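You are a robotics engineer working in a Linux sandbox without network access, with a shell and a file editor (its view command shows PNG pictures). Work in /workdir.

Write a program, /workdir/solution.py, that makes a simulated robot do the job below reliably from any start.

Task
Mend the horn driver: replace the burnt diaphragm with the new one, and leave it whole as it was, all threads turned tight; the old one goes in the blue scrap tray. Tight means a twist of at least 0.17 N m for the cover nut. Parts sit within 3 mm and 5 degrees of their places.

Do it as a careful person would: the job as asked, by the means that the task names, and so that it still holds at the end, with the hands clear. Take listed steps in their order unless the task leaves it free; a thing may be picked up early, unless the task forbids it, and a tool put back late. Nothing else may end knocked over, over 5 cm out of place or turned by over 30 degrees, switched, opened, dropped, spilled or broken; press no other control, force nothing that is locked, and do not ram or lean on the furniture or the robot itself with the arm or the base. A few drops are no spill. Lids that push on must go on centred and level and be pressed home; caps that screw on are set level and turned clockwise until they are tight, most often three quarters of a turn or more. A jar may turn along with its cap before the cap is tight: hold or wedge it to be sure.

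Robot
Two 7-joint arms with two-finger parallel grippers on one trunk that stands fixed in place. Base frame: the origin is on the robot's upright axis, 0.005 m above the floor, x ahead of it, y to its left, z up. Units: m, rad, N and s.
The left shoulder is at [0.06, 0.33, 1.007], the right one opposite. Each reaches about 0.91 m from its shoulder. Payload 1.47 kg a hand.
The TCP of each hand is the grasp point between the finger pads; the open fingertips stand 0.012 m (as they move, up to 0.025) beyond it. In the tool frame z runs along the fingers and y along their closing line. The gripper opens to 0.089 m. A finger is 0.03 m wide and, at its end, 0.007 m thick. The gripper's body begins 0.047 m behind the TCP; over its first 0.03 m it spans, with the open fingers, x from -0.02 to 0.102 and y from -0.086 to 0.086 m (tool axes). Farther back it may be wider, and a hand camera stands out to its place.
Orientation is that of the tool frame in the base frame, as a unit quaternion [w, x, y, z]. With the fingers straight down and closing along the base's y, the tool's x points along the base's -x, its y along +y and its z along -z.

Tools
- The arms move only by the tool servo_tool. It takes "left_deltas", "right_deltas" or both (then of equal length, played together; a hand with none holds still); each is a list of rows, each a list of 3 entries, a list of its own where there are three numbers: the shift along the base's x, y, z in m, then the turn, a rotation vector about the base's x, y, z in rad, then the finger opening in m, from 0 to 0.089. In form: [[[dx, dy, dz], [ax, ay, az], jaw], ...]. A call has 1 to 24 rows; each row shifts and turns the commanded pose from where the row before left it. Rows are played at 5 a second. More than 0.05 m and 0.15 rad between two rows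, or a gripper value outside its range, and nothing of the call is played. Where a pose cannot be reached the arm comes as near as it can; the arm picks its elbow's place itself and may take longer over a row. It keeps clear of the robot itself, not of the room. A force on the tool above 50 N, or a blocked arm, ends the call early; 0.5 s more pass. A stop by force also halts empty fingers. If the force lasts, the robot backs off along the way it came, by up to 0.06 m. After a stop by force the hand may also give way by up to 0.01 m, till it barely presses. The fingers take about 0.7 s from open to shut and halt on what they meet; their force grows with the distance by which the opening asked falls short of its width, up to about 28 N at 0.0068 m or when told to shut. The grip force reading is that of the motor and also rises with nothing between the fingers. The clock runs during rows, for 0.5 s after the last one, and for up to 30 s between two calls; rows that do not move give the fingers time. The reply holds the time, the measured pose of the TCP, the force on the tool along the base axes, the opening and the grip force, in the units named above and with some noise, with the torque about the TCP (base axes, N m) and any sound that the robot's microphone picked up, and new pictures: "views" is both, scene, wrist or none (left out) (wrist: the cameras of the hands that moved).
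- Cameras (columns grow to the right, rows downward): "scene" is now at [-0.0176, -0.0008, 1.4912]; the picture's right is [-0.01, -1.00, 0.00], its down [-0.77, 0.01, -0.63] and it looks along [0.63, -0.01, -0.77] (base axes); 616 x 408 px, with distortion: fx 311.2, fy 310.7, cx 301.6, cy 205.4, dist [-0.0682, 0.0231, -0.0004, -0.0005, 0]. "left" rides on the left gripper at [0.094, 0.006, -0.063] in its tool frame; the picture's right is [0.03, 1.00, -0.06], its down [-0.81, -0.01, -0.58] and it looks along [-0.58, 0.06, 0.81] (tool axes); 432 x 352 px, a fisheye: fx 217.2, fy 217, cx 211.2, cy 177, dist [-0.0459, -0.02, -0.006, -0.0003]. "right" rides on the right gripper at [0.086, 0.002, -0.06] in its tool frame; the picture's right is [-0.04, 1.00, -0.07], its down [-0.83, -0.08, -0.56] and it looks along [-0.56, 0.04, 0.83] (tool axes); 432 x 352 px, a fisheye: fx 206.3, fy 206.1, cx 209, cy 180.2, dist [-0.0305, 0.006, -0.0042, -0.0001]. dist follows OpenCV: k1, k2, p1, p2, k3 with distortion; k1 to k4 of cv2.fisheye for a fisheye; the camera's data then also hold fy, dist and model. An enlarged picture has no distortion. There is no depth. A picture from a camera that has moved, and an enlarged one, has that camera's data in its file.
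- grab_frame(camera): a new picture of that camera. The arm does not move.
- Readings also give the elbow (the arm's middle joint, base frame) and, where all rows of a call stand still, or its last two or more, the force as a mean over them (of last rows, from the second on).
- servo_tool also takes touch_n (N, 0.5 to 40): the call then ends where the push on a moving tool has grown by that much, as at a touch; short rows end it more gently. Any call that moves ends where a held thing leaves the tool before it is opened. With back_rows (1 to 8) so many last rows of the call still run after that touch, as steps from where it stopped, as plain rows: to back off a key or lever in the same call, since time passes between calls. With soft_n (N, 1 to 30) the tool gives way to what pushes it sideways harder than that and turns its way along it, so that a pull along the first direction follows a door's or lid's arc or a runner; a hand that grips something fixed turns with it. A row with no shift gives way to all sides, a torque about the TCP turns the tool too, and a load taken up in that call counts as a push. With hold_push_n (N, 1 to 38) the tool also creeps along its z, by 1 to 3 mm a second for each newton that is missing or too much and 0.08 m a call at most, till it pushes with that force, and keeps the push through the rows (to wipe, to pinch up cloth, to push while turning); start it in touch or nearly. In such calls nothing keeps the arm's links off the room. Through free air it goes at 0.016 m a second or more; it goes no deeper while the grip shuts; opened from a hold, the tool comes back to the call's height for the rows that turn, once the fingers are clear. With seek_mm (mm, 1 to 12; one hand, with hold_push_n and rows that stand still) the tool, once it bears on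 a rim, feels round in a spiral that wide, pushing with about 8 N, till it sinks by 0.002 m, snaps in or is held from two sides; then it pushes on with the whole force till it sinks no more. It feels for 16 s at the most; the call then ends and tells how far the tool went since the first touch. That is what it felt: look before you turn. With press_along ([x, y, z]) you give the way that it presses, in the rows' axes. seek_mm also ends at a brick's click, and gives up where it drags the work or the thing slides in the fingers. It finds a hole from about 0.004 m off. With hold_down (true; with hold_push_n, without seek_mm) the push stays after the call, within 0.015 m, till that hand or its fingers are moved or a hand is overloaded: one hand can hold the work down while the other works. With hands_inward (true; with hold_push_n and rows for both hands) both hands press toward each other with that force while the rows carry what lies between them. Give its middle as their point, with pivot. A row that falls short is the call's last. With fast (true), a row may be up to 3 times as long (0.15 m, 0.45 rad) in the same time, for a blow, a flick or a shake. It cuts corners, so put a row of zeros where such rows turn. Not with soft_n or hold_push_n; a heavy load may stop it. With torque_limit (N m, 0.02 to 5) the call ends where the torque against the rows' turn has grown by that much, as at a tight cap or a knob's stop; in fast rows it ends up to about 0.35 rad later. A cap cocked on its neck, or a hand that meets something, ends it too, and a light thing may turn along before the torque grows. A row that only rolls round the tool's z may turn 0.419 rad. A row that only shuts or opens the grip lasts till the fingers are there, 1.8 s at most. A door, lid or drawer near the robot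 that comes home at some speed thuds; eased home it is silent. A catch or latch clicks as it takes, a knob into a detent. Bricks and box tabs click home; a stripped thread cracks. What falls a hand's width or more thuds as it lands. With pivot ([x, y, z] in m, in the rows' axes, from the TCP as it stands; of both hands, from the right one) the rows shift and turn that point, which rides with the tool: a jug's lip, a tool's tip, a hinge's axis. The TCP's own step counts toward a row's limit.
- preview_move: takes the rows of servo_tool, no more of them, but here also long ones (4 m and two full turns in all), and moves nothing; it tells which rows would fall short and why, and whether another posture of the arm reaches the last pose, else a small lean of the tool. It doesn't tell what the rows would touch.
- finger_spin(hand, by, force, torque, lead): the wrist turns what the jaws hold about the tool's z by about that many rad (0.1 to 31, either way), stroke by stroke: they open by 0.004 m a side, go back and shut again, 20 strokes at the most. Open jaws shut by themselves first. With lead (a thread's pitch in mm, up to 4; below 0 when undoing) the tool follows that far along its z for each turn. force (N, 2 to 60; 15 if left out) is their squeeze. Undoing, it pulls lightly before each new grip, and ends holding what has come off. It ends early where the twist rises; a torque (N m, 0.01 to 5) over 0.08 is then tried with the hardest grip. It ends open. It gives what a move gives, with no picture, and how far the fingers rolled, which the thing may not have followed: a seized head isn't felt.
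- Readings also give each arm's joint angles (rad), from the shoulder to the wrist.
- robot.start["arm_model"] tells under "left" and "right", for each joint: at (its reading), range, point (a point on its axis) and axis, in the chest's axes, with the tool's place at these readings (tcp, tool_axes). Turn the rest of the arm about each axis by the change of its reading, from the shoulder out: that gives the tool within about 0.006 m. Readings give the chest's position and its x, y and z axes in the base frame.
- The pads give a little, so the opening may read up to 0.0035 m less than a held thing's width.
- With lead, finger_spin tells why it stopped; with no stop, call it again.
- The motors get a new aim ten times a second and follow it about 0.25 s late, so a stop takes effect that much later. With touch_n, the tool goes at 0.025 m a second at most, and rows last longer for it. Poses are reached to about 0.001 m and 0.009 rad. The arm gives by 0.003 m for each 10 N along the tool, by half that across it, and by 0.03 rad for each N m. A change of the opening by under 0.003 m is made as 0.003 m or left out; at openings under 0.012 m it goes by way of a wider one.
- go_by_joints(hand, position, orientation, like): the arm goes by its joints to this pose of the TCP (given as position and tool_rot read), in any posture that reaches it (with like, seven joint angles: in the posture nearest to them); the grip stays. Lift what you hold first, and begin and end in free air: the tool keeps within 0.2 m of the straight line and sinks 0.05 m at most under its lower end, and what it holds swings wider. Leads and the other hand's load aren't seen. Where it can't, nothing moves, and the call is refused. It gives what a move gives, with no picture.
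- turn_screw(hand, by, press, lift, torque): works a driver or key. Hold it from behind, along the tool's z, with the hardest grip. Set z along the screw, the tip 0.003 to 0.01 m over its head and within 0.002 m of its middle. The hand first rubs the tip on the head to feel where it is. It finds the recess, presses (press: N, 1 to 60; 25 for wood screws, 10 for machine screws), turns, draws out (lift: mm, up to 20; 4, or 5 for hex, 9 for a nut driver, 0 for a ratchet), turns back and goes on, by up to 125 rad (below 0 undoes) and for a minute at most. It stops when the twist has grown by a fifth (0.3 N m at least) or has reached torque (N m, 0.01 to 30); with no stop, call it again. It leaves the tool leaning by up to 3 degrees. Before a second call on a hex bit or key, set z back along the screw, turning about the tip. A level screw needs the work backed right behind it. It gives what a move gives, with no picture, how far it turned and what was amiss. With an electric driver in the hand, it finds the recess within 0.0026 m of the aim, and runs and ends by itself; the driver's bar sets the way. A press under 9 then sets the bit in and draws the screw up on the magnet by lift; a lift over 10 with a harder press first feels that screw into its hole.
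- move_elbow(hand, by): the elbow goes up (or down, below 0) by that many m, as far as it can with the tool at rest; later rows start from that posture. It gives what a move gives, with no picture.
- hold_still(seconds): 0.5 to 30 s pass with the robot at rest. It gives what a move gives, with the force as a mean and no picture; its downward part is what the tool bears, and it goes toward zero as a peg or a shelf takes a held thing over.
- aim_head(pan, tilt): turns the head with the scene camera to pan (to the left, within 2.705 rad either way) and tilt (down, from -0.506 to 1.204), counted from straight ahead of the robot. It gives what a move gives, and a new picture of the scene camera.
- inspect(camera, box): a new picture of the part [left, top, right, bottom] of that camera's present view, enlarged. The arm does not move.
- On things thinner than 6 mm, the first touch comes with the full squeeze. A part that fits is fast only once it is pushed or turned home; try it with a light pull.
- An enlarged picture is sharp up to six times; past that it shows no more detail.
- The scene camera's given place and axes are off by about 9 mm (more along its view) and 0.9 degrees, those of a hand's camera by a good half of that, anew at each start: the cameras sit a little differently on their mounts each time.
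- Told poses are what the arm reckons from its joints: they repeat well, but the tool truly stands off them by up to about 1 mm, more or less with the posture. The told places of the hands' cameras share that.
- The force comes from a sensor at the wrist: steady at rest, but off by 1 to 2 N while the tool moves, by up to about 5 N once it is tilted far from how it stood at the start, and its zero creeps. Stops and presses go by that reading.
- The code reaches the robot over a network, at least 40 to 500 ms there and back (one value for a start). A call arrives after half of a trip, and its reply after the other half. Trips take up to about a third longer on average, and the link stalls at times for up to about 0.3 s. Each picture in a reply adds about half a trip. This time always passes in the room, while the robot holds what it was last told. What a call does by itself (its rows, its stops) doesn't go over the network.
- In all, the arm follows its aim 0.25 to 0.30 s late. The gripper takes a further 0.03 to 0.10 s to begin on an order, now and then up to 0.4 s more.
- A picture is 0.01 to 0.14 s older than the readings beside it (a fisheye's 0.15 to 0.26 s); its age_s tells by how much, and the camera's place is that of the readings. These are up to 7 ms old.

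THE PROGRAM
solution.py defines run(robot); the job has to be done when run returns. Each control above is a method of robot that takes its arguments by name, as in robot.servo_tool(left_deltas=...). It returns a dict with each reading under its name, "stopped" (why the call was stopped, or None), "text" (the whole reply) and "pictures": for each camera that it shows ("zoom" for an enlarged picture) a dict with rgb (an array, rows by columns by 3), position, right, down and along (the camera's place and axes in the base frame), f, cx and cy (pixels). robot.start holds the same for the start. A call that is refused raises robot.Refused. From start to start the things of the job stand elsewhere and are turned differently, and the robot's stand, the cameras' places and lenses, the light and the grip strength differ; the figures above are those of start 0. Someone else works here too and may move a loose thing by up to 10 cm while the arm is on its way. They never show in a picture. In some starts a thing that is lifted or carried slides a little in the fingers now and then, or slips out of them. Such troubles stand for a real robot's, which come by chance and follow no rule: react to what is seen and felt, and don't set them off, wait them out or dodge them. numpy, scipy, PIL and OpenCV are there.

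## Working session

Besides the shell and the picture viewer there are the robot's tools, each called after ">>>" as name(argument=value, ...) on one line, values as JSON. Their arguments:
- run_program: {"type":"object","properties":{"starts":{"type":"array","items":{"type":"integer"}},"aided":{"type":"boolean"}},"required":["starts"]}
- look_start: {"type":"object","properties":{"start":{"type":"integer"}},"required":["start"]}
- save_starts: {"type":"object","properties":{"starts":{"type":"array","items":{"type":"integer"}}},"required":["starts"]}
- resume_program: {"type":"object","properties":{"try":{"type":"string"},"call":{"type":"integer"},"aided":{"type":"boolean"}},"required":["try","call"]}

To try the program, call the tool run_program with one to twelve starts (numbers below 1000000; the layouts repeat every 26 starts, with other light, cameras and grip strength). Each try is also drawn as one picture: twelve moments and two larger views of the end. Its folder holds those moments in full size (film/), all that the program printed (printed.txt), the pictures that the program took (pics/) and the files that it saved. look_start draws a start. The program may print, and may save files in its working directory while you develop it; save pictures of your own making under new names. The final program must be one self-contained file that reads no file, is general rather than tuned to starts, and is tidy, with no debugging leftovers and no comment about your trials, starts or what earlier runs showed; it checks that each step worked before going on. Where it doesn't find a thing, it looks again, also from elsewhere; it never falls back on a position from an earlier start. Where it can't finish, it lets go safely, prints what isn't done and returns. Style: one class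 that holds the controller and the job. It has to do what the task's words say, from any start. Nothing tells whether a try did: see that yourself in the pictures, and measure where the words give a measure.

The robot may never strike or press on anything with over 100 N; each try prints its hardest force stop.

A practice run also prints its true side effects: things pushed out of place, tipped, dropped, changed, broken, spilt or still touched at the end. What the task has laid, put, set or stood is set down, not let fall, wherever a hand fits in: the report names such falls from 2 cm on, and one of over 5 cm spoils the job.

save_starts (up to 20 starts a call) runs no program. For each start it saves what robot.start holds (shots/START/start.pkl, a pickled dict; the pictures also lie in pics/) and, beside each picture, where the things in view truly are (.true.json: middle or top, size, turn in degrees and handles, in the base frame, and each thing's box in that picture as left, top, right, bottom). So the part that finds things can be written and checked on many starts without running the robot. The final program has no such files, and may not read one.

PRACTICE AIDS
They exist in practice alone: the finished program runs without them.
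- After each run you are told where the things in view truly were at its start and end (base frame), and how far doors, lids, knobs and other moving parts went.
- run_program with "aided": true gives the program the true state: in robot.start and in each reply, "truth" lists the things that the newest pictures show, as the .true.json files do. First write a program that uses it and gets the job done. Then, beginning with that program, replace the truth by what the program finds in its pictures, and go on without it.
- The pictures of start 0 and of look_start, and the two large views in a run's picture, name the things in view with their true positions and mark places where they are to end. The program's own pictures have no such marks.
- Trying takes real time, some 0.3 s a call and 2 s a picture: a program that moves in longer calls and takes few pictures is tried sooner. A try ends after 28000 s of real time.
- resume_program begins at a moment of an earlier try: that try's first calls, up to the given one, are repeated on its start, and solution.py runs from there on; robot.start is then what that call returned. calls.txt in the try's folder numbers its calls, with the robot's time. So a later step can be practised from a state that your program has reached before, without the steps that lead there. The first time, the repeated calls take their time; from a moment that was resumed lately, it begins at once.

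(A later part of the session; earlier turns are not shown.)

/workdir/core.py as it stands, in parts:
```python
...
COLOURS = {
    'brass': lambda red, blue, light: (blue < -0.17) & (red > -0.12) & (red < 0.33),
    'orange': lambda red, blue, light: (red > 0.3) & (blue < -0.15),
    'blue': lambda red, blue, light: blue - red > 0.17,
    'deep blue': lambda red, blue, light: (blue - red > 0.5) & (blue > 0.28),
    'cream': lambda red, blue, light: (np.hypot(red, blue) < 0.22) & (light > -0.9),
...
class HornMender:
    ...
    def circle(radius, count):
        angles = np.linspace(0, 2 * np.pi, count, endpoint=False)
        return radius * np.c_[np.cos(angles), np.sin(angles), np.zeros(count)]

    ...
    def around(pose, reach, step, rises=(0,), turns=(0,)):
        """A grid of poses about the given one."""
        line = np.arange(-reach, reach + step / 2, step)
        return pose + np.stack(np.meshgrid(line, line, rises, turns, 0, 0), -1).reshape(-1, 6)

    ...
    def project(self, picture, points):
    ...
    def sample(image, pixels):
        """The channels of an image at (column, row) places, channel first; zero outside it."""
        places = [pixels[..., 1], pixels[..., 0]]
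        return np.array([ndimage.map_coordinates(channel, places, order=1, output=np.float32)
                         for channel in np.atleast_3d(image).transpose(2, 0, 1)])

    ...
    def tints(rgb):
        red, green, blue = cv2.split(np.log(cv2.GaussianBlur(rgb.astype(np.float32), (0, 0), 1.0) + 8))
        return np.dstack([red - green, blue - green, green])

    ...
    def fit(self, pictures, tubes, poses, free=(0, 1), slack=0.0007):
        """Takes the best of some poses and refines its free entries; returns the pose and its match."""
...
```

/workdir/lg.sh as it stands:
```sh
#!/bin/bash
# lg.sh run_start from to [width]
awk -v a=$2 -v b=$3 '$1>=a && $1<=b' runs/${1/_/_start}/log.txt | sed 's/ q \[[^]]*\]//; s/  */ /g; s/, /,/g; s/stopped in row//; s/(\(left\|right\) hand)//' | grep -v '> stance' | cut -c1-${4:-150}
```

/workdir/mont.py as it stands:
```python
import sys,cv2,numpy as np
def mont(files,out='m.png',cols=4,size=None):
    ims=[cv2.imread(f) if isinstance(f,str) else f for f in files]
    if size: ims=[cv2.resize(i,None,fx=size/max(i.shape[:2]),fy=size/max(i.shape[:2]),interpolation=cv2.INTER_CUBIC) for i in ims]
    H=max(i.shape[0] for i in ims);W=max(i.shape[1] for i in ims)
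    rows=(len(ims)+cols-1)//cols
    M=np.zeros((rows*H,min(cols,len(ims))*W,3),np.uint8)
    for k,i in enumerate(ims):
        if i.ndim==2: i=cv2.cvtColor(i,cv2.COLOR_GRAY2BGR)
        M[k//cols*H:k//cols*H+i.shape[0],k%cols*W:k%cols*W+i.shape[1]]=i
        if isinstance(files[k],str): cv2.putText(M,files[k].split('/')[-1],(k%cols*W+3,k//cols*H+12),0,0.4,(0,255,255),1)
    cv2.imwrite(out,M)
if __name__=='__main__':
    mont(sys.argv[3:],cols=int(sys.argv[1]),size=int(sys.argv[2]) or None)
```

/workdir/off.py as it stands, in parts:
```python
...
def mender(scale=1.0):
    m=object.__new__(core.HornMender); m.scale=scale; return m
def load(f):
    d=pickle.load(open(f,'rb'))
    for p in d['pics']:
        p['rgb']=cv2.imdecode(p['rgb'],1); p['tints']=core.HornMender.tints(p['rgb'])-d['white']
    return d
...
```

```bash
cd /workdir && cat off.py; python3 off.py 4 330 017_2:6 017_6:6 017_8:5,10
```

```text
import pickle,glob,sys,numpy as np,cv2
import core
from mont import mont
np.set_printoptions(precision=4,suppress=True,linewidth=200)
def mender(scale=1.0):
    m=object.__new__(core.HornMender); m.scale=scale; return m
def load(f):
    d=pickle.load(open(f,'rb'))
    for p in d['pics']:
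        p['rgb']=cv2.imdecode(p['rgb'],1); p['tints']=core.HornMender.tints(p['rgb'])-d['white']
    return d
def state(f):
    m=object.__new__(core.HornMender); m.__dict__.update(pickle.load(open(f,'rb'))); return m
def overlay(d,name='',pose=None,tubes=None,k=-1):
    m=mender(d['scale']); p=d['pics'][k]; pose=d['pose'] if pose is None else pose
    P,T=m.outline(d['tubes'] if tubes is None else tubes,pose,p); im=p['rgb'][...,::-1].copy()
    for u in m.project(p,m.frame(pose).apply(P)+pose[:3]): cv2.circle(im,tuple(int(a) for a in u.round()),1,(0,0,255),-1)
    cv2.putText(im,'%s %s %.2f'%(name,d['who'],d['score']),(3,16),0,0.6,(0,255,255),2); return im
if __name__=='__main__':
    ims=[]
    for a in sys.argv[3:]:
        run,ns=a.split(':')
        for n in ns.split(','):
            d=load('runs/%s/f%03d.pkl'%(run.replace('_','_start'),int(n)))
            ims+=[overlay(d,run+':'+n,k=k) for k in range(len(d['pics']))]
    mont(ims,cols=int(sys.argv[1]),size=int(sys.argv[2]) or None)
```

View /workdir/m.png

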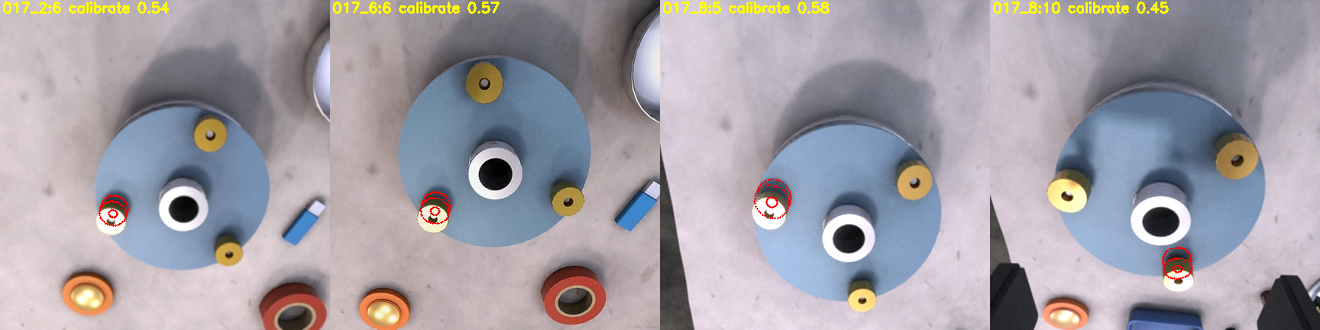

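```bash
cd /workdir && cat > t.py <<'EOF'
from off import *
import glob
# colour stats at true part poses
rows={}
for f in sorted(glob.glob('runs/01[67]_start*/f*.pkl')):
    d=pickle.load(open(f,'rb'))
    if d['part']=='magnet' : continue
    key = {'nut': 'cover nut', 'cov': 'throat cover', 'spa': 'ring', 'bur': 'burnt', 'new': 'new dia'}[d['part'][:3]]
    if d['score']<0.5: continue
    d=load(f); m=mender(d['scale']); p=d['pics'][-1]
    face={'nut':0.007,'cov':0.028}.get(d['part'][:3],0.022); col={'nut':'brass','cov':'blue','spa':'cream','bur':'dark','new':'orange'}[d['part'][:3]]
    pts=(m.circle(face,16)+d['tubes'][0,3]*core.UP)*m.scale+d['pose'][:3]
    px=m.project(p,pts); t=m.sample(p['tints'],px); rgb=m.sample(p['rgb'].astype(np.float32),px)
    rows.setdefault(col,[]).append((core.COLOURS[col](*t).mean(),f[5:],d['who'],np.median(t,1).round(2),np.median(rgb,1).round(),round(d['score'],2),np.exp(d['white'][2]).round()-8))
for c,r in rows.items():
    r.sort(key=lambda x:x[0]); print(c,len(r))
    for x in r[:9]: print('  ',*x)
d=load('runs/017_start8/f005.pkl'); p=d['pics'][0]; print(p['rgb'].shape, np.percentile(p['rgb'].reshape(-1,3),[50,90,99,99.9],axis=0))
EOF
python3 t.py
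```

```text
blue 297
   0.5 017_start7/f007.pkl calibrate [-0.15  0.02 -0.21] [138. 155. 161.] 0.69 194.0
   0.5 017_start7/f029.pkl calibrate [-0.15  0.02 -0.29] [126. 143. 150.] 0.69 194.0
   0.5 017_start7/f051.pkl calibrate [-0.15  0.02 -0.22] [136. 153. 159.] 0.69 194.0
   0.5 017_start7/f073.pkl calibrate [-0.16  0.02 -0.24] [134. 151. 157.] 0.68 194.0
   0.5 017_start7/f124.pkl sight_held [-0.13  0.05 -1.09] [56. 59. 65.] 0.81 194.0
   0.5 017_start7/f125.pkl sight_held [-0.13  0.05 -1.09] [56. 59. 65.] 0.81 194.0
   0.5 017_start7/f126.pkl sight_held [-0.12  0.04 -1.09] [56. 59. 65.] 0.81 194.0
   0.75 016_start1/f082.pkl sight [-0.25  0.17 -0.56] [ 76.  96. 108.] 0.62 174.0
   0.75 016_start1/f090.pkl sight [-0.26  0.18 -0.44] [ 86. 109. 124.] 0.64 174.0
brass 653
   0.0 017_start8/f005.pkl calibrate [ 0.01  0.02 -0.61] [140. 124. 111.] 0.58 250.0
   0.0 017_start8/f031.pkl calibrate [ 0.    0.01 -0.64] [133. 113.  98.] 0.59 250.0
   0.0 017_start8/f053.pkl calibrate [-0.    0.01 -0.78] [119. 104.  93.] 0.56 250.0
   0.25 017_start2/f028.pkl calibrate [-0.05 -0.09 -0.63] [112. 102.  79.] 0.53 204.0
   0.375 017_start2/f116.pkl calibrate [-0.04 -0.11 -0.56] [128. 119. 104.] 0.53 204.0
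   0.375 017_start7/f006.pkl calibrate [-0.04 -0.12 -0.71] [90. 80. 65.] 0.55 194.0
   0.4375 017_start2/f006.pkl calibrate [-0.   -0.08 -0.3 ] [157. 144. 121.] 0.54 204.0
   0.4375 017_start6/f028.pkl calibrate [-0.02 -0.14 -0.4 ] [156. 145. 122.] 0.54 215.0
   0.4375 017_start6/f072.pkl calibrate [-0.03 -0.14 -0.4 ] [130. 117.  83.] 0.54 215.0
orange 84
   0.6875 016_start12/f023.pkl from_head [ 0.44 -0.25 -0.46] [152. 102.  80.] 0.8 165.0
   0.8125 016_start1/f023.pkl from_head [ 0.49 -0.34 -0.51] [181. 105.  65.] 0.87 179.0
   0.8125 017_start1/f023.pkl from_head [ 0.49 -0.35 -0.51] [182. 105.  62.] 0.88 179.0
   0.875 016_start11/f023.pkl from_head [ 0.45 -0.39 -0.45] [220. 127.  81.] 0.87 197.0
   1.0 016_start1/f047.pkl sight [ 0.67 -1.21 -0.88] [153.  67.  13.] 0.91 174.0
   1.0 016_start1/f048.pkl sight_held [ 0.64 -0.94 -1.01] [126.  58.  13.] 0.85 174.0
   1.0 016_start1/f049.pkl sight_held [ 0.64 -0.94 -1.01] [126.  58.  12.] 0.85 174.0
   1.0 016_start1/f050.pkl check_seated [ 0.65 -1.21 -0.95] [135.  63.  13.] 0.94 174.0
   1.0 016_start10/f023.pkl from_head [ 0.54 -0.46 -0.47] [190. 108.  63.] 0.88 177.0
cream 70
   0.9375 016_start11/f058.pkl sight_held [-0.01 -0.   -0.32] [142. 134. 130.] 0.83 187.0
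   0.9375 016_start11/f059.pkl sight_held [-0.01 -0.   -0.32] [143. 134. 130.] 0.83 187.0
   0.9375 017_start7/f117.pkl sight_held [ 0.02 -0.1  -0.48] [125. 116. 106.] 0.62 194.0
   0.9375 017_start7/f118.pkl sight_held [ 0.02 -0.1  -0.49] [125. 116. 106.] 0.57 194.0
   0.9375 017_start9/f051.pkl sight_held [-0.05 -0.04 -0.23] [127. 129. 131.] 0.68 163.0
   0.9375 017_start9/f052.pkl sight_held [-0.05 -0.04 -0.23] [127. 129. 131.] 0.68 163.0
   1.0 016_start1/f041.pkl sight [-0.07  0.   -0.05] [160. 165. 157.] 0.98 174.0
   1.0 016_start1/f042.pkl sight [-0.07  0.   -0.05] [163. 166. 155.] 0.9 174.0
   1.0 016_start1/f053.pkl sight [-0.08  0.01 -0.17] [143. 146. 137.] 0.91 174.0
dark 83
   1.0 016_start1/f044.pkl sight [ 0.08 -0.01 -1.51] [38. 32. 29.] 0.83 174.0
   1.0 016_start1/f045.pkl sight [ 0.07  0.01 -1.18] [55. 48. 44.] 0.77 174.0
   1.0 016_start10/f047.pkl sight [ 0.17 -0.02 -1.27] [44. 40. 38.] 0.87 164.0
   1.0 016_start10/f048.pkl sight [ 0.17 -0.02 -1.24] [46. 41. 39.] 0.86 164.0
   1.0 016_start10/f049.pkl calibrate [ 0.07 -0.14 -0.95] [61. 53. 48.] 0.68 148.0
   1.0 016_start10/f050.pkl calibrate [ 0.06 -0.13 -1.04] [55. 47. 44.] 0.52 148.0
   1.0 016_start10/f051.pkl calibrate [ 0.07 -0.13 -1.13] [50. 43. 40.] 0.71 148.0
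   1.0 016_start10/f052.pkl calibrate [ 0.07 -0.13 -0.97] [60. 51. 47.] 0.78 148.0
   1.0 016_start10/f053.pkl calibrate [ 0.07 -0.14 -1.03] [56. 48. 44.] 0.73 148.0
(432, 432, 3) [[188. 181. 196.]
 [223. 211. 224.]
 [255. 254. 255.]
 [255. 255. 255.]]
```

```bash
cd /workdir && ls shots | tr '\n' ' '; ls shots/1 shots/1/pics; python3 -c "
import json;d=json.load(open('shots/1/pics/000_scene.true.json'));print(type(d));print(str(d)[:900])"; ls *.py | tr '\n' ' '
```

```text
0 1 10 11 12 2 3 4 5 6 7 8 9 shots/1:
pics
start.pkl

shots/1/pics:
000_left.json
000_left.png
000_left.true.json
000_right.json
000_right.png
000_right.true.json
000_scene.json
000_scene.png
000_scene.true.json
<class 'dict'>
{'time_s': 0.0, 'things': [{'name': 'horn driver magnet', 'centre': [0.718, 0.341, 0.791], 'size': [0.128, 0.128, 0.078], 'yaw': -91.0, 'tilt': 0, 'foot_top_z': [0.752, 0.83], 'box': [276, 215, 319, 240]}, {'name': 'new diaphragm', 'centre': [0.756, 0.23, 0.76], 'size': [0.052, 0.052, 0.014], 'yaw': 172.0, 'tilt': 0, 'foot_top_z': [0.753, 0.767], 'box': [329, 218, 345, 231]}, {'name': 'throat cover', 'centre': [0.717, 0.341, 0.825], 'size': [0.128, 0.127, 0.025], 'yaw': -91.0, 'tilt': 0, 'foot_top_z': [0.813, 0.838], 'box': [275, 196, 319, 227]}, {'name': 'cover nut', 'centre': [0.77, 0.341, 0.827], 'size': [0.021, 0.021, 0.016], 'yaw': -91.0, 'tilt': 0, 'foot_top_z': [0.819, 0.835], 'box': [301, 193, 307, 201]}, {'name': 'cover nut', 'centre': [0.692, 0.387, 0.827], 'size': [0.021, 0.021, 0.016], 'yaw': -91.0, 'tilt': 0, 'foot_top_z': [0.819, 0.835], 'box': [275, 205, 283, 214]}, {'name
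armdata.py base.py cal.py col.py core.py core_bak16.py dev.py dims.py dims2.py ed.py exp1.py fb.py fb2.py kin.py mont.py off.py p1.py p2.py p3.py p4.py p5.py p6.py park.py pk.py sc.py solution.py t.py tab.py vis.py 
```

>>> save_starts(starts=[52,53,54,55,56,57,58,59,60,61,62,63,64,78,79,80,81,82,83,84])

```text
shots/52: start.pkl, pics/000_scene.true.json, pics/000_right.true.json, pics/000_left.true.json
shots/53: start.pkl, pics/000_scene.true.json, pics/000_right.true.json, pics/000_left.true.json
shots/54: start.pkl, pics/000_scene.true.json, pics/000_right.true.json, pics/000_left.true.json
shots/55: start.pkl, pics/000_scene.true.json, pics/000_right.true.json, pics/000_left.true.json
shots/56: start.pkl, pics/000_scene.true.json, pics/000_right.true.json, pics/000_left.true.json
shots/57: start.pkl, pics/000_scene.true.json, pics/000_right.true.json, pics/000_left.true.json
shots/58: start.pkl, pics/000_scene.true.json, pics/000_right.true.json, pics/000_left.true.json
shots/59: start.pkl, pics/000_scene.true.json, pics/000_right.true.json, pics/000_left.true.json
shots/60: start.pkl, pics/000_scene.true.json, pics/000_right.true.json, pics/000_left.true.json
shots/61: start.pkl, pics/000_scene.true.json, pics/000_right.true.json, pics/000_left.true.json
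shots/62: start.pkl, pics/000_scene.true.json, pics/000_right.true.json, pics/000_left.true.json
shots/63: start.pkl, pics/000_scene.true.json, pics/000_right.true.json, pics/000_left.true.json
shots/64: start.pkl, pics/000_scene.true.json, pics/000_right.true.json, pics/000_left.true.json
shots/78: start.pkl, pics/000_scene.true.json, pics/000_right.true.json, pics/000_left.true.json
shots/79: start.pkl, pics/000_scene.true.json, pics/000_right.true.json, pics/000_left.true.json
shots/80: start.pkl, pics/000_scene.true.json, pics/000_right.true.json, pics/000_left.true.json
shots/81: start.pkl, pics/000_scene.true.json, pics/000_right.true.json, pics/000_left.true.json
shots/82: start.pkl, pics/000_scene.true.json, pics/000_right.true.json, pics/000_left.true.json
shots/83: start.pkl, pics/000_scene.true.json, pics/000_right.true.json, pics/000_left.true.json
shots/84: start.pkl, pics/000_scene.true.json, pics/000_right.true.json, pics/000_left.true.json
```

>>> save_starts(starts=[104,105,106,107,108,109,110,111,112,113,114,115,116,85,86,87,88,89,90,130])

```text
shots/104: start.pkl, pics/000_scene.true.json, pics/000_right.true.json, pics/000_left.true.json
shots/105: start.pkl, pics/000_scene.true.json, pics/000_right.true.json, pics/000_left.true.json
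shots/106: start.pkl, pics/000_scene.true.json, pics/000_right.true.json, pics/000_left.true.json
shots/107: start.pkl, pics/000_scene.true.json, pics/000_right.true.json, pics/000_left.true.json
shots/108: start.pkl, pics/000_scene.true.json, pics/000_right.true.json, pics/000_left.true.json
shots/109: start.pkl, pics/000_scene.true.json, pics/000_right.true.json, pics/000_left.true.json
shots/110: start.pkl, pics/000_scene.true.json, pics/000_right.true.json, pics/000_left.true.json
shots/111: start.pkl, pics/000_scene.true.json, pics/000_right.true.json, pics/000_left.true.json
shots/112: start.pkl, pics/000_scene.true.json, pics/000_right.true.json, pics/000_left.true.json
shots/113: start.pkl, pics/000_scene.true.json, pics/000_right.true.json, pics/000_left.true.json
shots/114: start.pkl, pics/000_scene.true.json, pics/000_right.true.json, pics/000_left.true.json
shots/115: start.pkl, pics/000_scene.true.json, pics/000_right.true.json, pics/000_left.true.json
shots/116: start.pkl, pics/000_scene.true.json, pics/000_right.true.json, pics/000_left.true.json
shots/85: start.pkl, pics/000_scene.true.json, pics/000_right.true.json, pics/000_left.true.json
shots/86: start.pkl, pics/000_scene.true.json, pics/000_right.true.json, pics/000_left.true.json
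shots/87: start.pkl, pics/000_scene.true.json, pics/000_right.true.json, pics/000_left.true.json
shots/88: start.pkl, pics/000_scene.true.json, pics/000_right.true.json, pics/000_left.true.json
shots/89: start.pkl, pics/000_scene.true.json, pics/000_right.true.json, pics/000_left.true.json
shots/90: start.pkl, pics/000_scene.true.json, pics/000_right.true.json, pics/000_left.true.json
shots/130: start.pkl, pics/000_scene.true.json, pics/000_right.true.json, pics/000_left.true.json
```

>>> save_starts(starts=[131,132,133,134,135,136,137,138,139,140,141,142,156,157,158,159,160,161,162,163])

```text
shots/131: start.pkl, pics/000_scene.true.json, pics/000_right.true.json, pics/000_left.true.json
shots/132: start.pkl, pics/000_scene.true.json, pics/000_right.true.json, pics/000_left.true.json
shots/133: start.pkl, pics/000_scene.true.json, pics/000_right.true.json, pics/000_left.true.json
shots/134: start.pkl, pics/000_scene.true.json, pics/000_right.true.json, pics/000_left.true.json
shots/135: start.pkl, pics/000_scene.true.json, pics/000_right.true.json, pics/000_left.true.json
shots/136: start.pkl, pics/000_scene.true.json, pics/000_right.true.json, pics/000_left.true.json
shots/137: start.pkl, pics/000_scene.true.json, pics/000_right.true.json, pics/000_left.true.json
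shots/138: start.pkl, pics/000_scene.true.json, pics/000_right.true.json, pics/000_left.true.json
shots/139: start.pkl, pics/000_scene.true.json, pics/000_right.true.json, pics/000_left.true.json
shots/140: start.pkl, pics/000_scene.true.json, pics/000_right.true.json, pics/000_left.true.json
shots/141: start.pkl, pics/000_scene.true.json, pics/000_right.true.json, pics/000_left.true.json
shots/142: start.pkl, pics/000_scene.true.json, pics/000_right.true.json, pics/000_left.true.json
shots/156: start.pkl, pics/000_scene.true.json, pics/000_right.true.json, pics/000_left.true.json
shots/157: start.pkl, pics/000_scene.true.json, pics/000_right.true.json, pics/000_left.true.json
shots/158: start.pkl, pics/000_scene.true.json, pics/000_right.true.json, pics/000_left.true.json
shots/159: start.pkl, pics/000_scene.true.json, pics/000_right.true.json, pics/000_left.true.json
shots/160: start.pkl, pics/000_scene.true.json, pics/000_right.true.json, pics/000_left.true.json
shots/161: start.pkl, pics/000_scene.true.json, pics/000_right.true.json, pics/000_left.true.json
shots/162: start.pkl, pics/000_scene.true.json, pics/000_right.true.json, pics/000_left.true.json
shots/163: start.pkl, pics/000_scene.true.json, pics/000_right.true.json, pics/000_left.true.json
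```

```bash
cd /workdir && cat mont.py; cat > t.py <<'EOF'
import pickle,json,glob,os,numpy as np,cv2
from mont import mont
ims=[]
for s in sorted(map(int,os.listdir('shots')),key=lambda s:(s%26,s)):
    T=json.load(open(f'shots/{s}/pics/000_scene.true.json'))['things']
    im=cv2.imread(f'shots/{s}/pics/000_scene.png')
    c=[t for t in T if t['name']=='throat cover']
    if not c: continue
    b=c[0]['box']; u,v=(b[0]+b[2])//2,(b[1]+b[3])//2
    crop=cv2.resize(im[v-30:v+55,u-35:u+135],None,fx=1,fy=1)
    cv2.putText(crop,str(s),(2,82),0,0.4,(0,255,255),1); ims.append(crop)
while len(ims)%8: ims.append(ims[0]*0)
cv2.imwrite('m.png',np.vstack([np.hstack(ims[i:i+8]) for i in range(0,len(ims),8)]))
EOF
python3 t.py
```

```text
import sys,cv2,numpy as np
def mont(files,out='m.png',cols=4,size=None):
    ims=[cv2.imread(f) if isinstance(f,str) else f for f in files]
    if size: ims=[cv2.resize(i,None,fx=size/max(i.shape[:2]),fy=size/max(i.shape[:2]),interpolation=cv2.INTER_CUBIC) for i in ims]
    H=max(i.shape[0] for i in ims);W=max(i.shape[1] for i in ims)
    rows=(len(ims)+cols-1)//cols
    M=np.zeros((rows*H,min(cols,len(ims))*W,3),np.uint8)
    for k,i in enumerate(ims):
        if i.ndim==2: i=cv2.cvtColor(i,cv2.COLOR_GRAY2BGR)
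        M[k//cols*H:k//cols*H+i.shape[0],k%cols*W:k%cols*W+i.shape[1]]=i
        if isinstance(files[k],str): cv2.putText(M,files[k].split('/')[-1],(k%cols*W+3,k//cols*H+12),0,0.4,(0,255,255),1)
    cv2.imwrite(out,M)
if __name__=='__main__':
    mont(sys.argv[3:],cols=int(sys.argv[1]),size=int(sys.argv[2]) or None)
```

View /workdir/m.png

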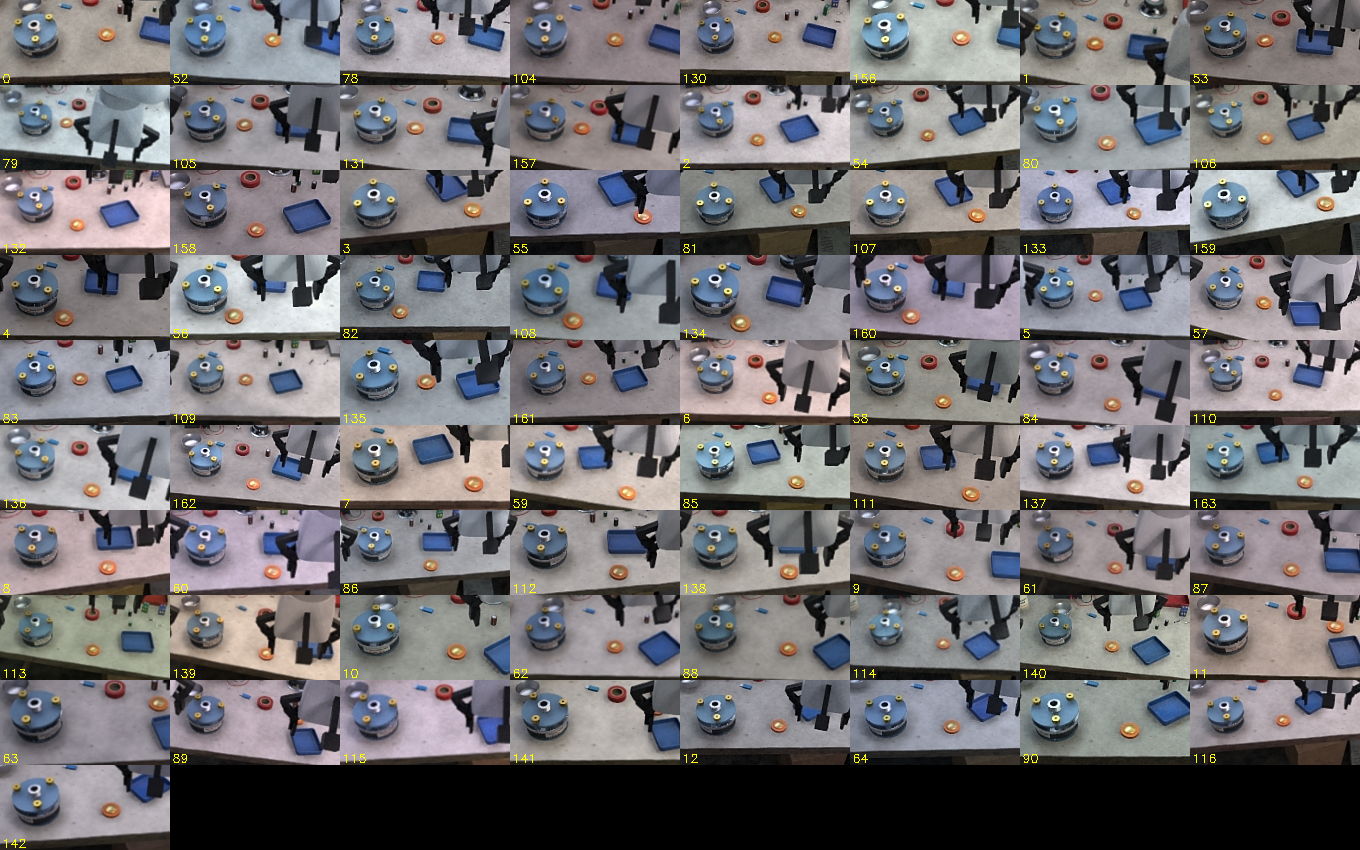

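```bash
cd /workdir && nproc && cat > colst.py <<'EOF'
import pickle,json,glob,os,numpy as np,cv2,core
from off import mender
from multiprocessing import Pool
def one(s):
    st=pickle.load(open(f'shots/{s}/start.pkl','rb')); out=[]
    for cam,p in st['pictures'].items():
        T=json.load(open(f'shots/{s}/pics/000_{cam}.true.json'))['things']
        m=mender(1.0); t=m.tints(p['rgb']); tt=t.reshape(-1,3); tt=tt[(np.abs(tt[:,:2])<0.3).all(1)]
        white=np.median(tt[tt[:,2]>np.percentile(tt[:,2],88)],0); t=t-white
        out.append((s,cam,'white',white,0,0))
        for x in T:
            k={'throat cover':(core.COVER,0.028),'new diaphragm':(core.DIAPHRAGM,0.022)}.get(x['name'])
            if k and 'centre' in x:
                tubes=np.array(k[0]); m.scale=x['size'][0]/(0.126 if k[0] is core.COVER else 0.051)
                g=np.r_[x['centre'][:2],x['foot_top_z'][0],np.radians(x['yaw']+90),0,0]
                pose,sc=m.fit([p],tubes[:3],m.around(g,0.04,0.002),slack=0.002)
                px=m.project(p,(m.circle(k[1],16)+tubes[0,3]*core.UP)*m.scale+pose[:3])
                out.append((s,cam,x['name'],np.median(m.sample(t,px),1),sc,0))
            if x['name']=='blue scrap tray' and 'box' in x and 'size' in x:
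                b=np.maximum(x['box'],0); c=t[b[1]:b[3],b[0]:b[2]].reshape(-1,3); c=c[(c[:,1]-c[:,0]>0.25)&(c[:,2]>-2.2)]
                if len(c)>150: out.append((s,cam,'tray',np.median(c,0),1,len(c)))
    return out
if __name__=='__main__':
    R=sum(Pool(4).map(one,sorted(map(int,os.listdir('shots')))),[]); pickle.dump(R,open('colst.pkl','wb'))
    np.set_printoptions(precision=2,suppress=True)
    for n in ('white','throat cover','new diaphragm','tray'):
        for cam in ('scene','left','right'):
            r=[x for x in R if x[2]==n and x[1]==cam and (x[4]>0.55 or n=='white')]
            if not r: continue
            v=np.array([x[3] for x in r]); v=np.c_[v,v[:,1]-v[:,0]]
            print(n,cam,len(r),*[np.percentile(v[:,i],[0,5,50,95,100]) for i in range(4)])
EOF
python3 colst.py
```

```text
2
white scene 73 [-0.07 -0.06  0.01  0.08  0.11] [-0.11 -0.06  0.02  0.09  0.13] [5.05 5.22 5.39 5.53 5.57] [-0.18 -0.1  -0.    0.11  0.15]
white left 73 [-0.11 -0.08  0.    0.08  0.12] [-0.09 -0.06  0.    0.08  0.14] [4.94 4.97 5.21 5.42 5.5 ] [-0.14 -0.12 -0.01  0.12  0.21]
white right 73 [-0.08 -0.06  0.02  0.12  0.15] [-0.11 -0.07  0.    0.07  0.11] [5.08 5.11 5.32 5.57 5.57] [-0.25 -0.11 -0.02  0.07  0.09]
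throat cover scene 70 [-0.28 -0.26 -0.21 -0.19 -0.15] [0.12 0.14 0.18 0.23 0.25] [-0.81 -0.69 -0.55 -0.38 -0.22] [0.31 0.34 0.39 0.47 0.49]
throat cover left 68 [-0.3  -0.28 -0.23 -0.18 -0.14] [0.07 0.14 0.19 0.23 0.24] [-0.53 -0.45 -0.34 -0.19 -0.15] [0.22 0.34 0.42 0.48 0.51]
throat cover right 47 [-0.3  -0.28 -0.23 -0.14 -0.1 ] [0.12 0.14 0.2  0.24 0.28] [-0.7  -0.68 -0.48 -0.33 -0.28] [0.26 0.29 0.43 0.51 0.52]
new diaphragm scene 70 [0.22 0.28 0.34 0.41 0.43] [-0.46 -0.39 -0.29 -0.19 -0.16] [-0.81 -0.72 -0.55 -0.42 -0.35] [-0.82 -0.78 -0.63 -0.49 -0.38]
new diaphragm left 70 [0.13 0.23 0.34 0.44 0.46] [-0.48 -0.4  -0.29 -0.19 -0.16] [-0.57 -0.45 -0.23 -0.07 -0.04] [-0.86 -0.78 -0.63 -0.45 -0.29]
new diaphragm right 69 [0.24 0.27 0.36 0.48 0.53] [-0.48 -0.44 -0.33 -0.2  -0.17] [-0.61 -0.52 -0.35 -0.22 -0.16] [-0.94 -0.88 -0.68 -0.52 -0.44]
tray scene 54 [-0.4  -0.38 -0.3  -0.21 -0.19] [0.29 0.33 0.4  0.46 0.48] [-1.12 -1.06 -0.91 -0.78 -0.68] [0.5  0.57 0.71 0.78 0.87]
tray left 53 [-0.41 -0.38 -0.3  -0.22 -0.18] [0.31 0.35 0.41 0.49 0.52] [-0.9  -0.84 -0.71 -0.58 -0.5 ] [0.49 0.58 0.7  0.83 0.88]
tray right 54 [-0.47 -0.44 -0.33 -0.27 -0.26] [0.35 0.37 0.44 0.5  0.5 ] [-0.92 -0.83 -0.7  -0.54 -0.52] [0.62 0.68 0.78 0.87 0.91]
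```

```bash
cd /workdir && cat > t.py <<'EOF'
from off import *
import glob
for r in sorted(glob.glob('runs/01[67]_start*')):
    out=[]
    for n in (3,7,11,15,19):
        d=load(r+'/f%03d.pkl'%n); p=d['pics'][0]; t=p['tints'].reshape(-1,3); t=t[(np.abs(t[:,:2])<0.25).all(1)&(t[:,2]>-0.25)]
        m=mender(); px=m.project(p,m.circle(0.028,16)+0.006*core.UP+d['pose'][:3]); c=np.median(m.sample(p['tints'],px),1)
        out.append('%s c%.2f'%(np.median(t,0)[:2].round(2),c[1]-c[0]))
    print(r[5:],d['white'].round(2),*out)
import os
print(sorted(os.listdir('runs/017_start7/pics'))[:12])
EOF
python3 t.py; python3 mont.py 4 330 runs/017_start7/pics/00[0-9]_left.png runs/017_start7/pics/00[4-6]_zoom.png
```

```text
016_start1 [ 0.06 -0.07  5.2 ] [-0.05  0.02] c0.48 [-0.05  0.02] c0.43 [-0.05  0.02] c0.53 [-0.05  0.02] c0.55 [-0.05  0.02] c0.55
016_start10 [-0.07 -0.03  5.15] [ 0.07 -0.01] c0.35 [ 0.06 -0.01] c0.29 [ 0.06 -0.01] c0.40 [ 0.06 -0.01] c0.42 [0.02 0.07] c0.43
016_start11 [ 0.09 -0.03  5.27] [ 0.01 -0.01] c0.31 [ 0.   -0.01] c0.27 [ 0.01 -0.01] c0.42 [ 0.   -0.01] c0.43 [ 0.   -0.01] c0.44
016_start12 [-0.01  0.03  5.08] [0.01 0.01] c0.33 [0.01 0.  ] c0.31 [0.01 0.  ] c0.41 [0.01 0.01] c0.41 [0.   0.01] c0.41
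016_start3 [0.03 0.06 5.14] [ 0.01 -0.03] c0.27 [-0.03 -0.03] c0.23 [ 0.01 -0.03] c0.35 [ 0.01 -0.03] c0.37 [ 0.01 -0.03] c0.37
016_start4 [0.06 0.04 5.38] [-0.01 -0.03] c0.32 [-0.03 -0.03] c0.30 [-0.01 -0.03] c0.41 [-0.01 -0.03] c0.42 [-0.04 -0.01] c0.43
017_start1 [ 0.06 -0.07  5.2 ] [-0.05  0.02] c0.48 [-0.05  0.01] c0.42 [-0.05  0.02] c0.53 [-0.05  0.02] c0.55 [-0.05  0.02] c0.55
017_start10 [-0.07 -0.03  5.15] [ 0.07 -0.01] c0.35 [ 0.06 -0.01] c0.30 [ 0.06 -0.01] c0.40 [0.05 0.03] c0.42 [ 0.06 -0.01] c0.42
017_start2 [ 0.08 -0.03  5.36] [-0.01  0.05] c0.41 [-0.01  0.04] c0.37 [-0.01  0.04] c0.49 [-0.01  0.04] c0.51 [-0.01  0.04] c0.51
017_start4 [0.06 0.04 5.38] [-0.01 -0.03] c0.32 [-0.03 -0.03] c0.29 [-0.01 -0.03] c0.41 [-0.01 -0.03] c0.42 [-0.02 -0.02] c0.43
017_start5 [-0.05  0.06  5.44] [0.07 0.  ] c0.32 [ 0.05 -0.03] c0.30 [0.07 0.01] c0.42 [0.07 0.  ] c0.41 [0.07 0.01] c0.42
017_start6 [ 0.04 -0.02  5.41] [0.03 0.03] c0.39 [0.03 0.03] c0.33 [0.03 0.03] c0.46 [0.03 0.03] c0.47 [0.03 0.03] c0.47
017_start7 [0.04 0.02 5.31] [ 0.04 -0.07] c0.21 [ 0.04 -0.07] c0.17 [ 0.04 -0.07] c0.28 [ 0.04 -0.07] c0.29 [ 0.04 -0.07] c0.29
017_start8 [-0.   -0.02  5.55] [0.06 0.07] c0.33 [0.06 0.07] c0.31 [0.06 0.07] c0.44 [0.06 0.08] c0.44 [0.06 0.08] c0.45
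017_start9 [0.05 0.04 5.14] [-0.03 -0.02] c0.38 [-0.03 -0.02] c0.32 [-0.03 -0.02] c0.44 [-0.03 -0.02] c0.48 [-0.03 -0.02] c0.48
['000_left.json', '000_left.png', '000_right.json', '000_right.png', '000_scene.json', '000_scene.png', '004_scene.json', '004_scene.png', '006_scene.json', '006_scene.png', '007_zoom.json', '007_zoom.png'][ WARN:0@0.010] global loadsave.cpp:275 findDecoder imread_('runs/017_start7/pics/00[4-6]_zoom.png'): can't open/read file: check file path/integrity
Traceback (most recent call last):
  File "/workdir/mont.py", line 14, in <module>
    mont(sys.argv[3:],cols=int(sys.argv[1]),size=int(sys.argv[2]) or None)
    ~~~~^^^^^^^^^^^^^^^^^^^^^^^^^^^^^^^^^^^^^^^^^^^^^^^^^^^^^^^^^^^^^^^^^^
  File "/workdir/mont.py", line 4, in mont
    if size: ims=[cv2.resize(i,None,fx=size/max(i.shape[:2]),fy=size/max(i.shape[:2]),interpolation=cv2.INTER_CUBIC) for i in ims]
                                                ^^^^^^^
AttributeError: 'NoneType' object has no attribute 'shape'
```

View /workdir/m.png

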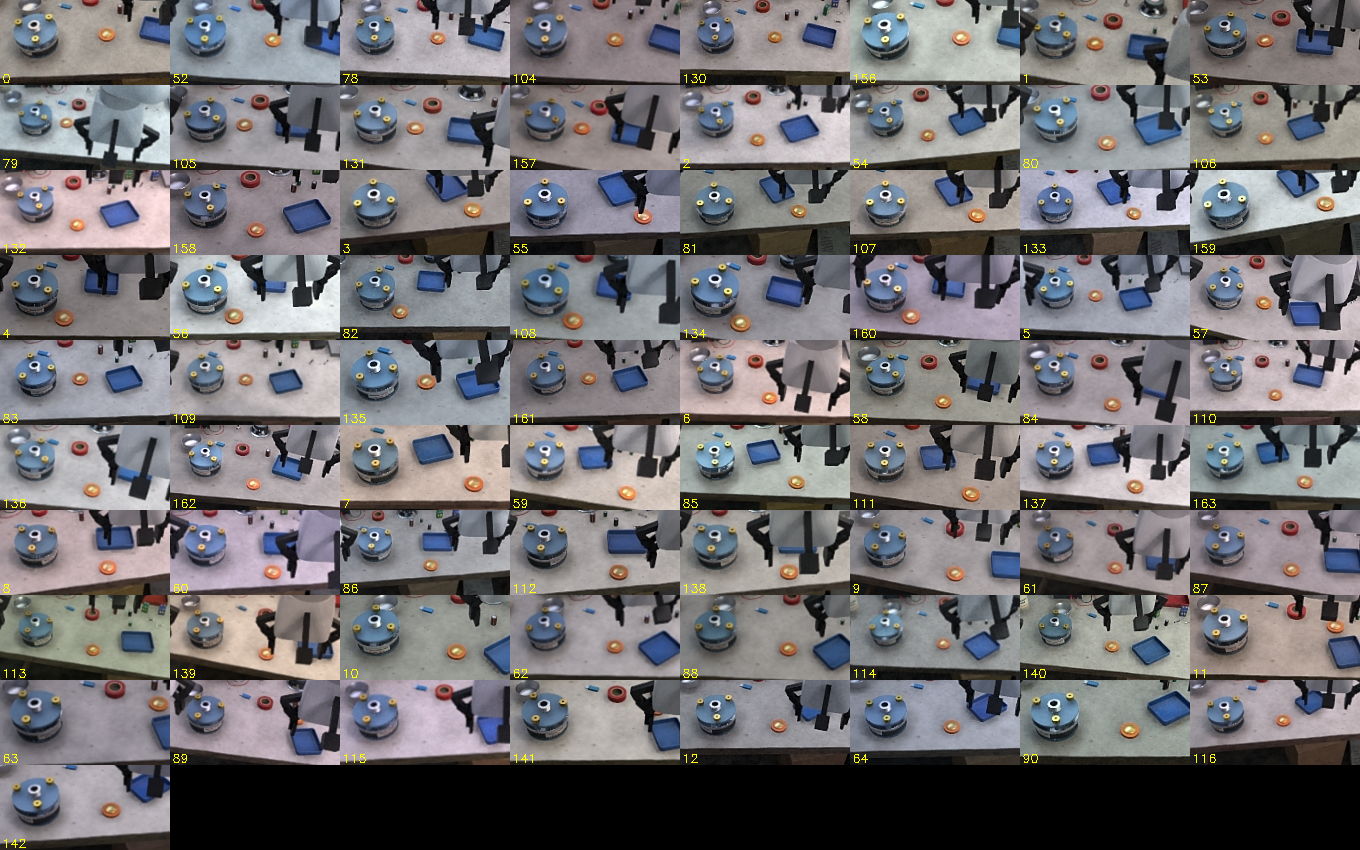

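```bash
cd /workdir && ./lg.sh 017_1 358 440 175 | grep -v "stance\|< touch" | sed 's/ M \[[^]]*\]//' | head -130
```

```text
 358 884.4 fit#69 fasten nut 1 (0,1,2) [ 0.7558 0.3412 0.8192 -0.0295 0. 0. ] score 0.76 err [0.8 0.2 0.2] tilt 0
 358 884.4 ===== tighten nut 2
 358 884.4 > check_driver left
 359 886.6 . l 1 {} [0.756,0.3396,0.892] F [-0.7,0.0,-0.4] w 0.0288 0.0 
 360 888.4 . l 4 {} [0.7113,0.3125,0.9122] F [-0.5,0.0,-0.5] w 0.0887 0.0 
 361 888.4 fit#70 check_driver magnet (0,1,3) [ 0.7041 0.3421 0.7522 -0.0268 0. 0. ] score 0.77 err [1.1 0.1 0.2] tilt 0
 361 888.4 > pick left nut 2
 362 891.7 . l 6 {} [0.6305,0.413,0.8926] F [-0.2,-0.1,-0.7] w 0.0328 0.1 
 363 896.8 . l 5 {'touch_n': 6} [0.6302,0.4131,0.8021] F [-0.5,-0.1,-0.4] w 0.0328 0.2 
 364 896.8 fit#71 sight nut 2 (0,1) [ 0.6306 0.4134 0.7522 -0.0131 0. 0. ] score 0.66 err [ 1.6 -0.6 -0.8] tilt 0
 365 899.2 . l 3 {} [0.6303,0.4131,0.8022] F [-0.2,-0.2,-0.4] w 0.0328 0.0 
 366 902.2 . l 10 {'touch_n': 6} [0.6306,0.4129,0.7806] F [-0.2,-0.2,0.1] w 0.0328 0.1 
 367 904.2 . l 3 {} [0.6307,0.4129,0.7808] F [-0.5,-0.2,0.2] w 0.0195 27.5 
 368 906.3 . l 1 {'touch_n': 14} [0.6302,0.4125,0.8063] F [-0.5,-0.4,-0.6] w 0.0195 27.5 
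 368 906.3 > lower_onto_seat left nut 2 0.0114 0.0079
 368 906.3 > stroke_yaws left nut 2 [ 0.6792 0.3882 0.8188 -0.0268 0. 0. ]
 368 906.3 < stroke_yaws ((-2.406259889454091),(2.593740110545909))
 369 908.2 . l 3 {} [0.6303,0.4127,0.893] F [-0.2,-0.1,-0.7] w 0.0 22.6  3 : the held thing left the tool; the comman
 369 908.2 NOTE ['heard: thud']
 369 908.2 SETBACK lower_onto_seat RuntimeError('the nut 2 slipped out of the fingers')
 369 908.2 > make_safe
 370 909.8 . l 2 {} [0.6303,0.4127,0.893] F [-0.3,-0.2,-0.4] w 0.01 0.1 
 371 911.7 . l 4 {} [0.6303,0.4125,0.9228] F [-0.2,-0.3,-0.5] w 0.01 0.1 
 371 911.7 > search nut 2
 372 916.3 . l 18 {} [0.65,0.4156,0.9924] F [-0.2,-0.2,-0.6] w 0.0887 0.0 
 373 916.3 fit#72 search nut 2 (0,1,2) [ 0.7026 0.3403 0.819 -0.0128 0. 0. ] score 0.61 err [-52.4 -0.7 0. ] tilt 0
 373 916.3 > examine left nut 2 [ 0.7026 0.3403 0.819 -0.0128 0. 0. ]
 374 920.0 . l 9 {} [0.7181,0.3273,0.9016] F [-0.5,-0.1,-0.2] w 0.0887 0.0 
 376 925.0 . l 16 {} [0.6864,0.3283,0.9022] F [-0.1,-0.3,-0.7] w 0.0887 0.0 
 377 925.0 fit#73 examine nut 2 (0,1,2,4,5) [ 0.7199 0.3304 0.839 -0.0128 0.0343 0.0364] score 0.23 err [-35.1 -10.6 20. ] tilt 0
 378 927.9 . l 4 {} [0.6,0.3284,1.0071] F [-0.3,-0.3,-0.2] w 0.0887 0.1 
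 381 932.9 fit#74 search nut 2 (0,1,2) [ 0.6997 0.4392 0.6897 -0.0128 0. 0. ] score 0.46 err [ 52.7 28.2 -58.3] tilt 90
 381 932.9 > examine left nut 2 [ 0.6997 0.4392 0.6897 -0.0128 0. 0. ]
 383 940.3 . l 6 {} [0.683,0.4516,0.9031] F [-0.2,0.1,-0.3] w 0.0887 0.0 
 385 946.1 . l 16 {} [0.7144,0.4519,0.9025] F [-0.3,-0.4,-0.6] w 0.0887 0.1 
 387 949.5 . l 8 {} [0.7295,0.3407,0.9925] F [0.0,-0.4,-0.4] w 0.0887 0.0 
 388 949.5 fit#75 search nut 2 (0,1,2) [ 0.704 0.3426 0.8214 -0.0128 0. 0. ] score 0.55 err [-51. 1.6 2.4] tilt 0
 388 949.5 > examine left nut 2 [ 0.704 0.3426 0.8214 -0.0128 0. 0. ]
 389 955.7 . l 22 {} [0.6877,0.3535,0.9023] F [-0.4,-0.2,-0.5] w 0.0887 0.1 
 391 960.7 . l 16 {} [0.7191,0.3553,0.9023] F [-0.1,-0.1,-0.7] w 0.0887 0.1 
 393 964.1 . l 4 {} [0.5995,0.3506,1.0066] F [-0.4,-0.5,0.0] w 0.0887 0.0 
 396 965.9 fit#76 search nut 2 (0,1,2) [ 0.7812 0.353 0.7915 -0.0128 0. 0. ] score 0.88 err [ 26.2 12. -27.5] tilt 0
 396 965.9 > examine left nut 2 [ 0.7812 0.353 0.7915 -0.0128 0. 0. ]
 398 973.6 . l 7 {} [0.7577,0.3665,0.9009] F [-0.1,-0.4,-0.3] w 0.0887 0.0 
 400 978.6 . l 16 {} [0.7579,0.3368,0.9017] F [0.0,-0.4,-0.6] w 0.0887 0.0 
 401 978.6 fit#77 examine nut 2 (0,1,2,4,5) [ 0.7559 0.3418 0.8191 -0.0128 0.0236 -0.0342] score 0.41 err [0.9 0.8 0.1] tilt 0
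 401 978.6 < examine [ 0.7559 0.3418 0.8191 -0.0128 0.0236 -0.0342]
 401 978.6 > pick left nut 2
 402 981.3 . l 3 {} [0.7557,0.3402,0.8906] F [0.1,-0.3,-0.5] w 0.0328 0.1 
 403 983.6 . l 3 {'touch_n': 6} [0.7564,0.3403,0.8677] F [0.1,-0.1,-0.5] w 0.0328 0.0 
 404 983.6 fit#78 sight nut 2 (0,1) [ 0.7558 0.3418 0.8191 -0.0128 0.0236 -0.0342] score 0.62 err [0.8 0.8 0.1] tilt 0
 405 986.1 . l 3 {} [0.7564,0.3403,0.8678] F [0.2,-0.3,-0.4] w 0.0328 0.0 
 406 987.7 . l 3 {} [0.756,0.3413,0.8686] F [-0.1,-0.3,-0.6] w 0.0328 0.1 
 407 990.7 . l 10 {'touch_n': 6} [0.7559,0.3416,0.8472] F [0.0,-0.4,-0.3] w 0.0328 0.1 
 408 992.6 . l 3 {} [0.7558,0.3413,0.8472] F [-1.3,-0.8,0.5] w 0.0213 28.5 
 409 994.9 . l 1 {'touch_n': 14} [0.756,0.3415,0.8732] F [-0.1,-0.2,-0.1] w 0.0 23.1  1 : the held thing left the tool; the comman
 409 994.9 SETBACK pick RuntimeError('the nut 2 slipped out of the fingers')
 409 994.9 > make_safe
 410 996.3 . l 2 {} [0.756,0.3413,0.8731] F [0.1,-0.2,-0.5] w 0.01 0.1 
 411 998.1 . l 4 {} [0.7559,0.3413,0.9031] F [0.1,-0.3,-0.8] w 0.01 0.1 
 411 998.1 > search nut 2
 412 1000.7 . l 8 {} [0.73,0.3415,0.9921] F [0.0,-0.5,-0.8] w 0.0887 0.3 
 413 1000.7 fit#79 search nut 2 (0,1,2) [ 0.7043 0.3425 0.8222 -0.0156 0. 0. ] score 0.56 err [-50.7 1.5 3.2] tilt 0
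 413 1000.7 > examine left nut 2 [ 0.7043 0.3425 0.8222 -0.0156 0. 0. ]
 414 1006.4 . l 19 {} [0.6939,0.3599,0.9019] F [0.1,0.1,-0.3] w 0.0887 0.0 
 416 1011.4 . l 16 {} [0.723,0.3493,0.9021] F [-0.1,-0.3,-0.4] w 0.0887 0.1 
 418 1014.3 . l 5 {} [0.5998,0.3461,1.007] F [0.0,0.1,-0.1] w 0.0887 0.0 
 421 1016.4 fit#80 search nut 2 (0,1,2) [ 0.7792 0.3518 0.7934 -0.0156 0. 0. ] score 0.87 err [ 24.2 10.8 -25.6] tilt 0
 421 1016.4 > examine left nut 2 [ 0.7792 0.3518 0.7934 -0.0156 0. 0. ]
 423 1023.9 . l 7 {} [0.7572,0.3663,0.9019] F [0.5,-0.4,-0.5] w 0.0887 0.0 
 425 1028.8 . l 16 {} [0.7572,0.3361,0.9021] F [0.1,-0.6,-0.6] w 0.0887 0.0 
 426 1028.8 fit#81 examine nut 2 (0,1,2,4,5) [ 0.7559 0.3415 0.8192 -0.0156 0.0192 -0.0314] score 0.58 err [0.9 0.5 0.2] tilt 0
 426 1028.8 < examine [ 0.7559 0.3415 0.8192 -0.0156 0.0192 -0.0314]
 426 1028.8 > pick left nut 2
 427 1031.5 . l 3 {} [0.7555,0.3402,0.8919] F [-0.1,0.2,-0.1] w 0.0328 0.1 
 428 1033.9 . l 3 {'touch_n': 6} [0.7554,0.3403,0.8685] F [0.4,-0.3,-0.3] w 0.0328 0.1 
 429 1033.9 fit#82 sight nut 2 (0,1) [ 0.7554 0.3415 0.8192 -0.0156 0.0192 -0.0314] score 0.65 err [0.4 0.5 0.2] tilt 0
 430 1036.3 . l 3 {} [0.7555,0.3402,0.8687] F [0.3,-0.2,-0.3] w 0.0328 0.0 
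 431 1038.0 . l 3 {} [0.7554,0.341,0.8687] F [0.2,-0.2,-0.1] w 0.0328 0.1 
 432 1041.0 . l 10 {'touch_n': 6} [0.7556,0.3412,0.8474] F [-0.2,-0.2,-0.1] w 0.0328 0.0 
 433 1042.8 . l 3 {} [0.7557,0.3413,0.8476] F [0.1,-0.1,0.1] w 0.0213 27.9 
 434 1044.8 . l 1 {'touch_n': 14} [0.7553,0.341,0.8495] F [2.5,-0.9,-6.5] w 0.0213 27.7  1 : the force on the tool changed by as much
 434 1044.8 SETBACK pick RuntimeError(" 1 : the force on the tool changed by as much as was asked; the commanded pose now lies on the row's line,as far along as the tool got")
 434 1044.8 > make_safe
 435 1046.7 . l 1 {} [0.7551,0.3414,0.8713] F [-0.1,0.0,-0.2] w 0.0 22.8  1 : the held thing left the tool; the comman
 435 1046.7 SETBACK make_safe RuntimeError('the nut 2 slipped out of the fingers')
 435 1046.7 > make_safe
 436 1048.3 . l 2 {} [0.7552,0.3414,0.8718] F [0.1,-0.1,-0.1] w 0.01 0.0 
 437 1050.1 . l 4 {} [0.7548,0.341,0.9012] F [0.2,-0.5,-0.2] w 0.01 0.0 
 437 1050.1 > search nut 2
 438 1052.9 . l 9 {} [0.7305,0.3414,0.9929] F [0.2,-0.3,-0.7] w 0.0885 0.1 
 439 1052.9 fit#83 search nut 2 (0,1,2) [ 0.7045 0.3424 0.8216 -0.017 0. 0. ] score 0.58 err [-51.5 1.4 2.6] tilt 0
 439 1052.9 > examine left nut 2 [ 0.7045 0.3424 0.8216 -0.017 0. 0. ]
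 440 1057.6 . l 14 {} [0.7048,0.3621,0.9027] F [-0.1,-0.4,-0.3] w 0.0885 0.0 
```

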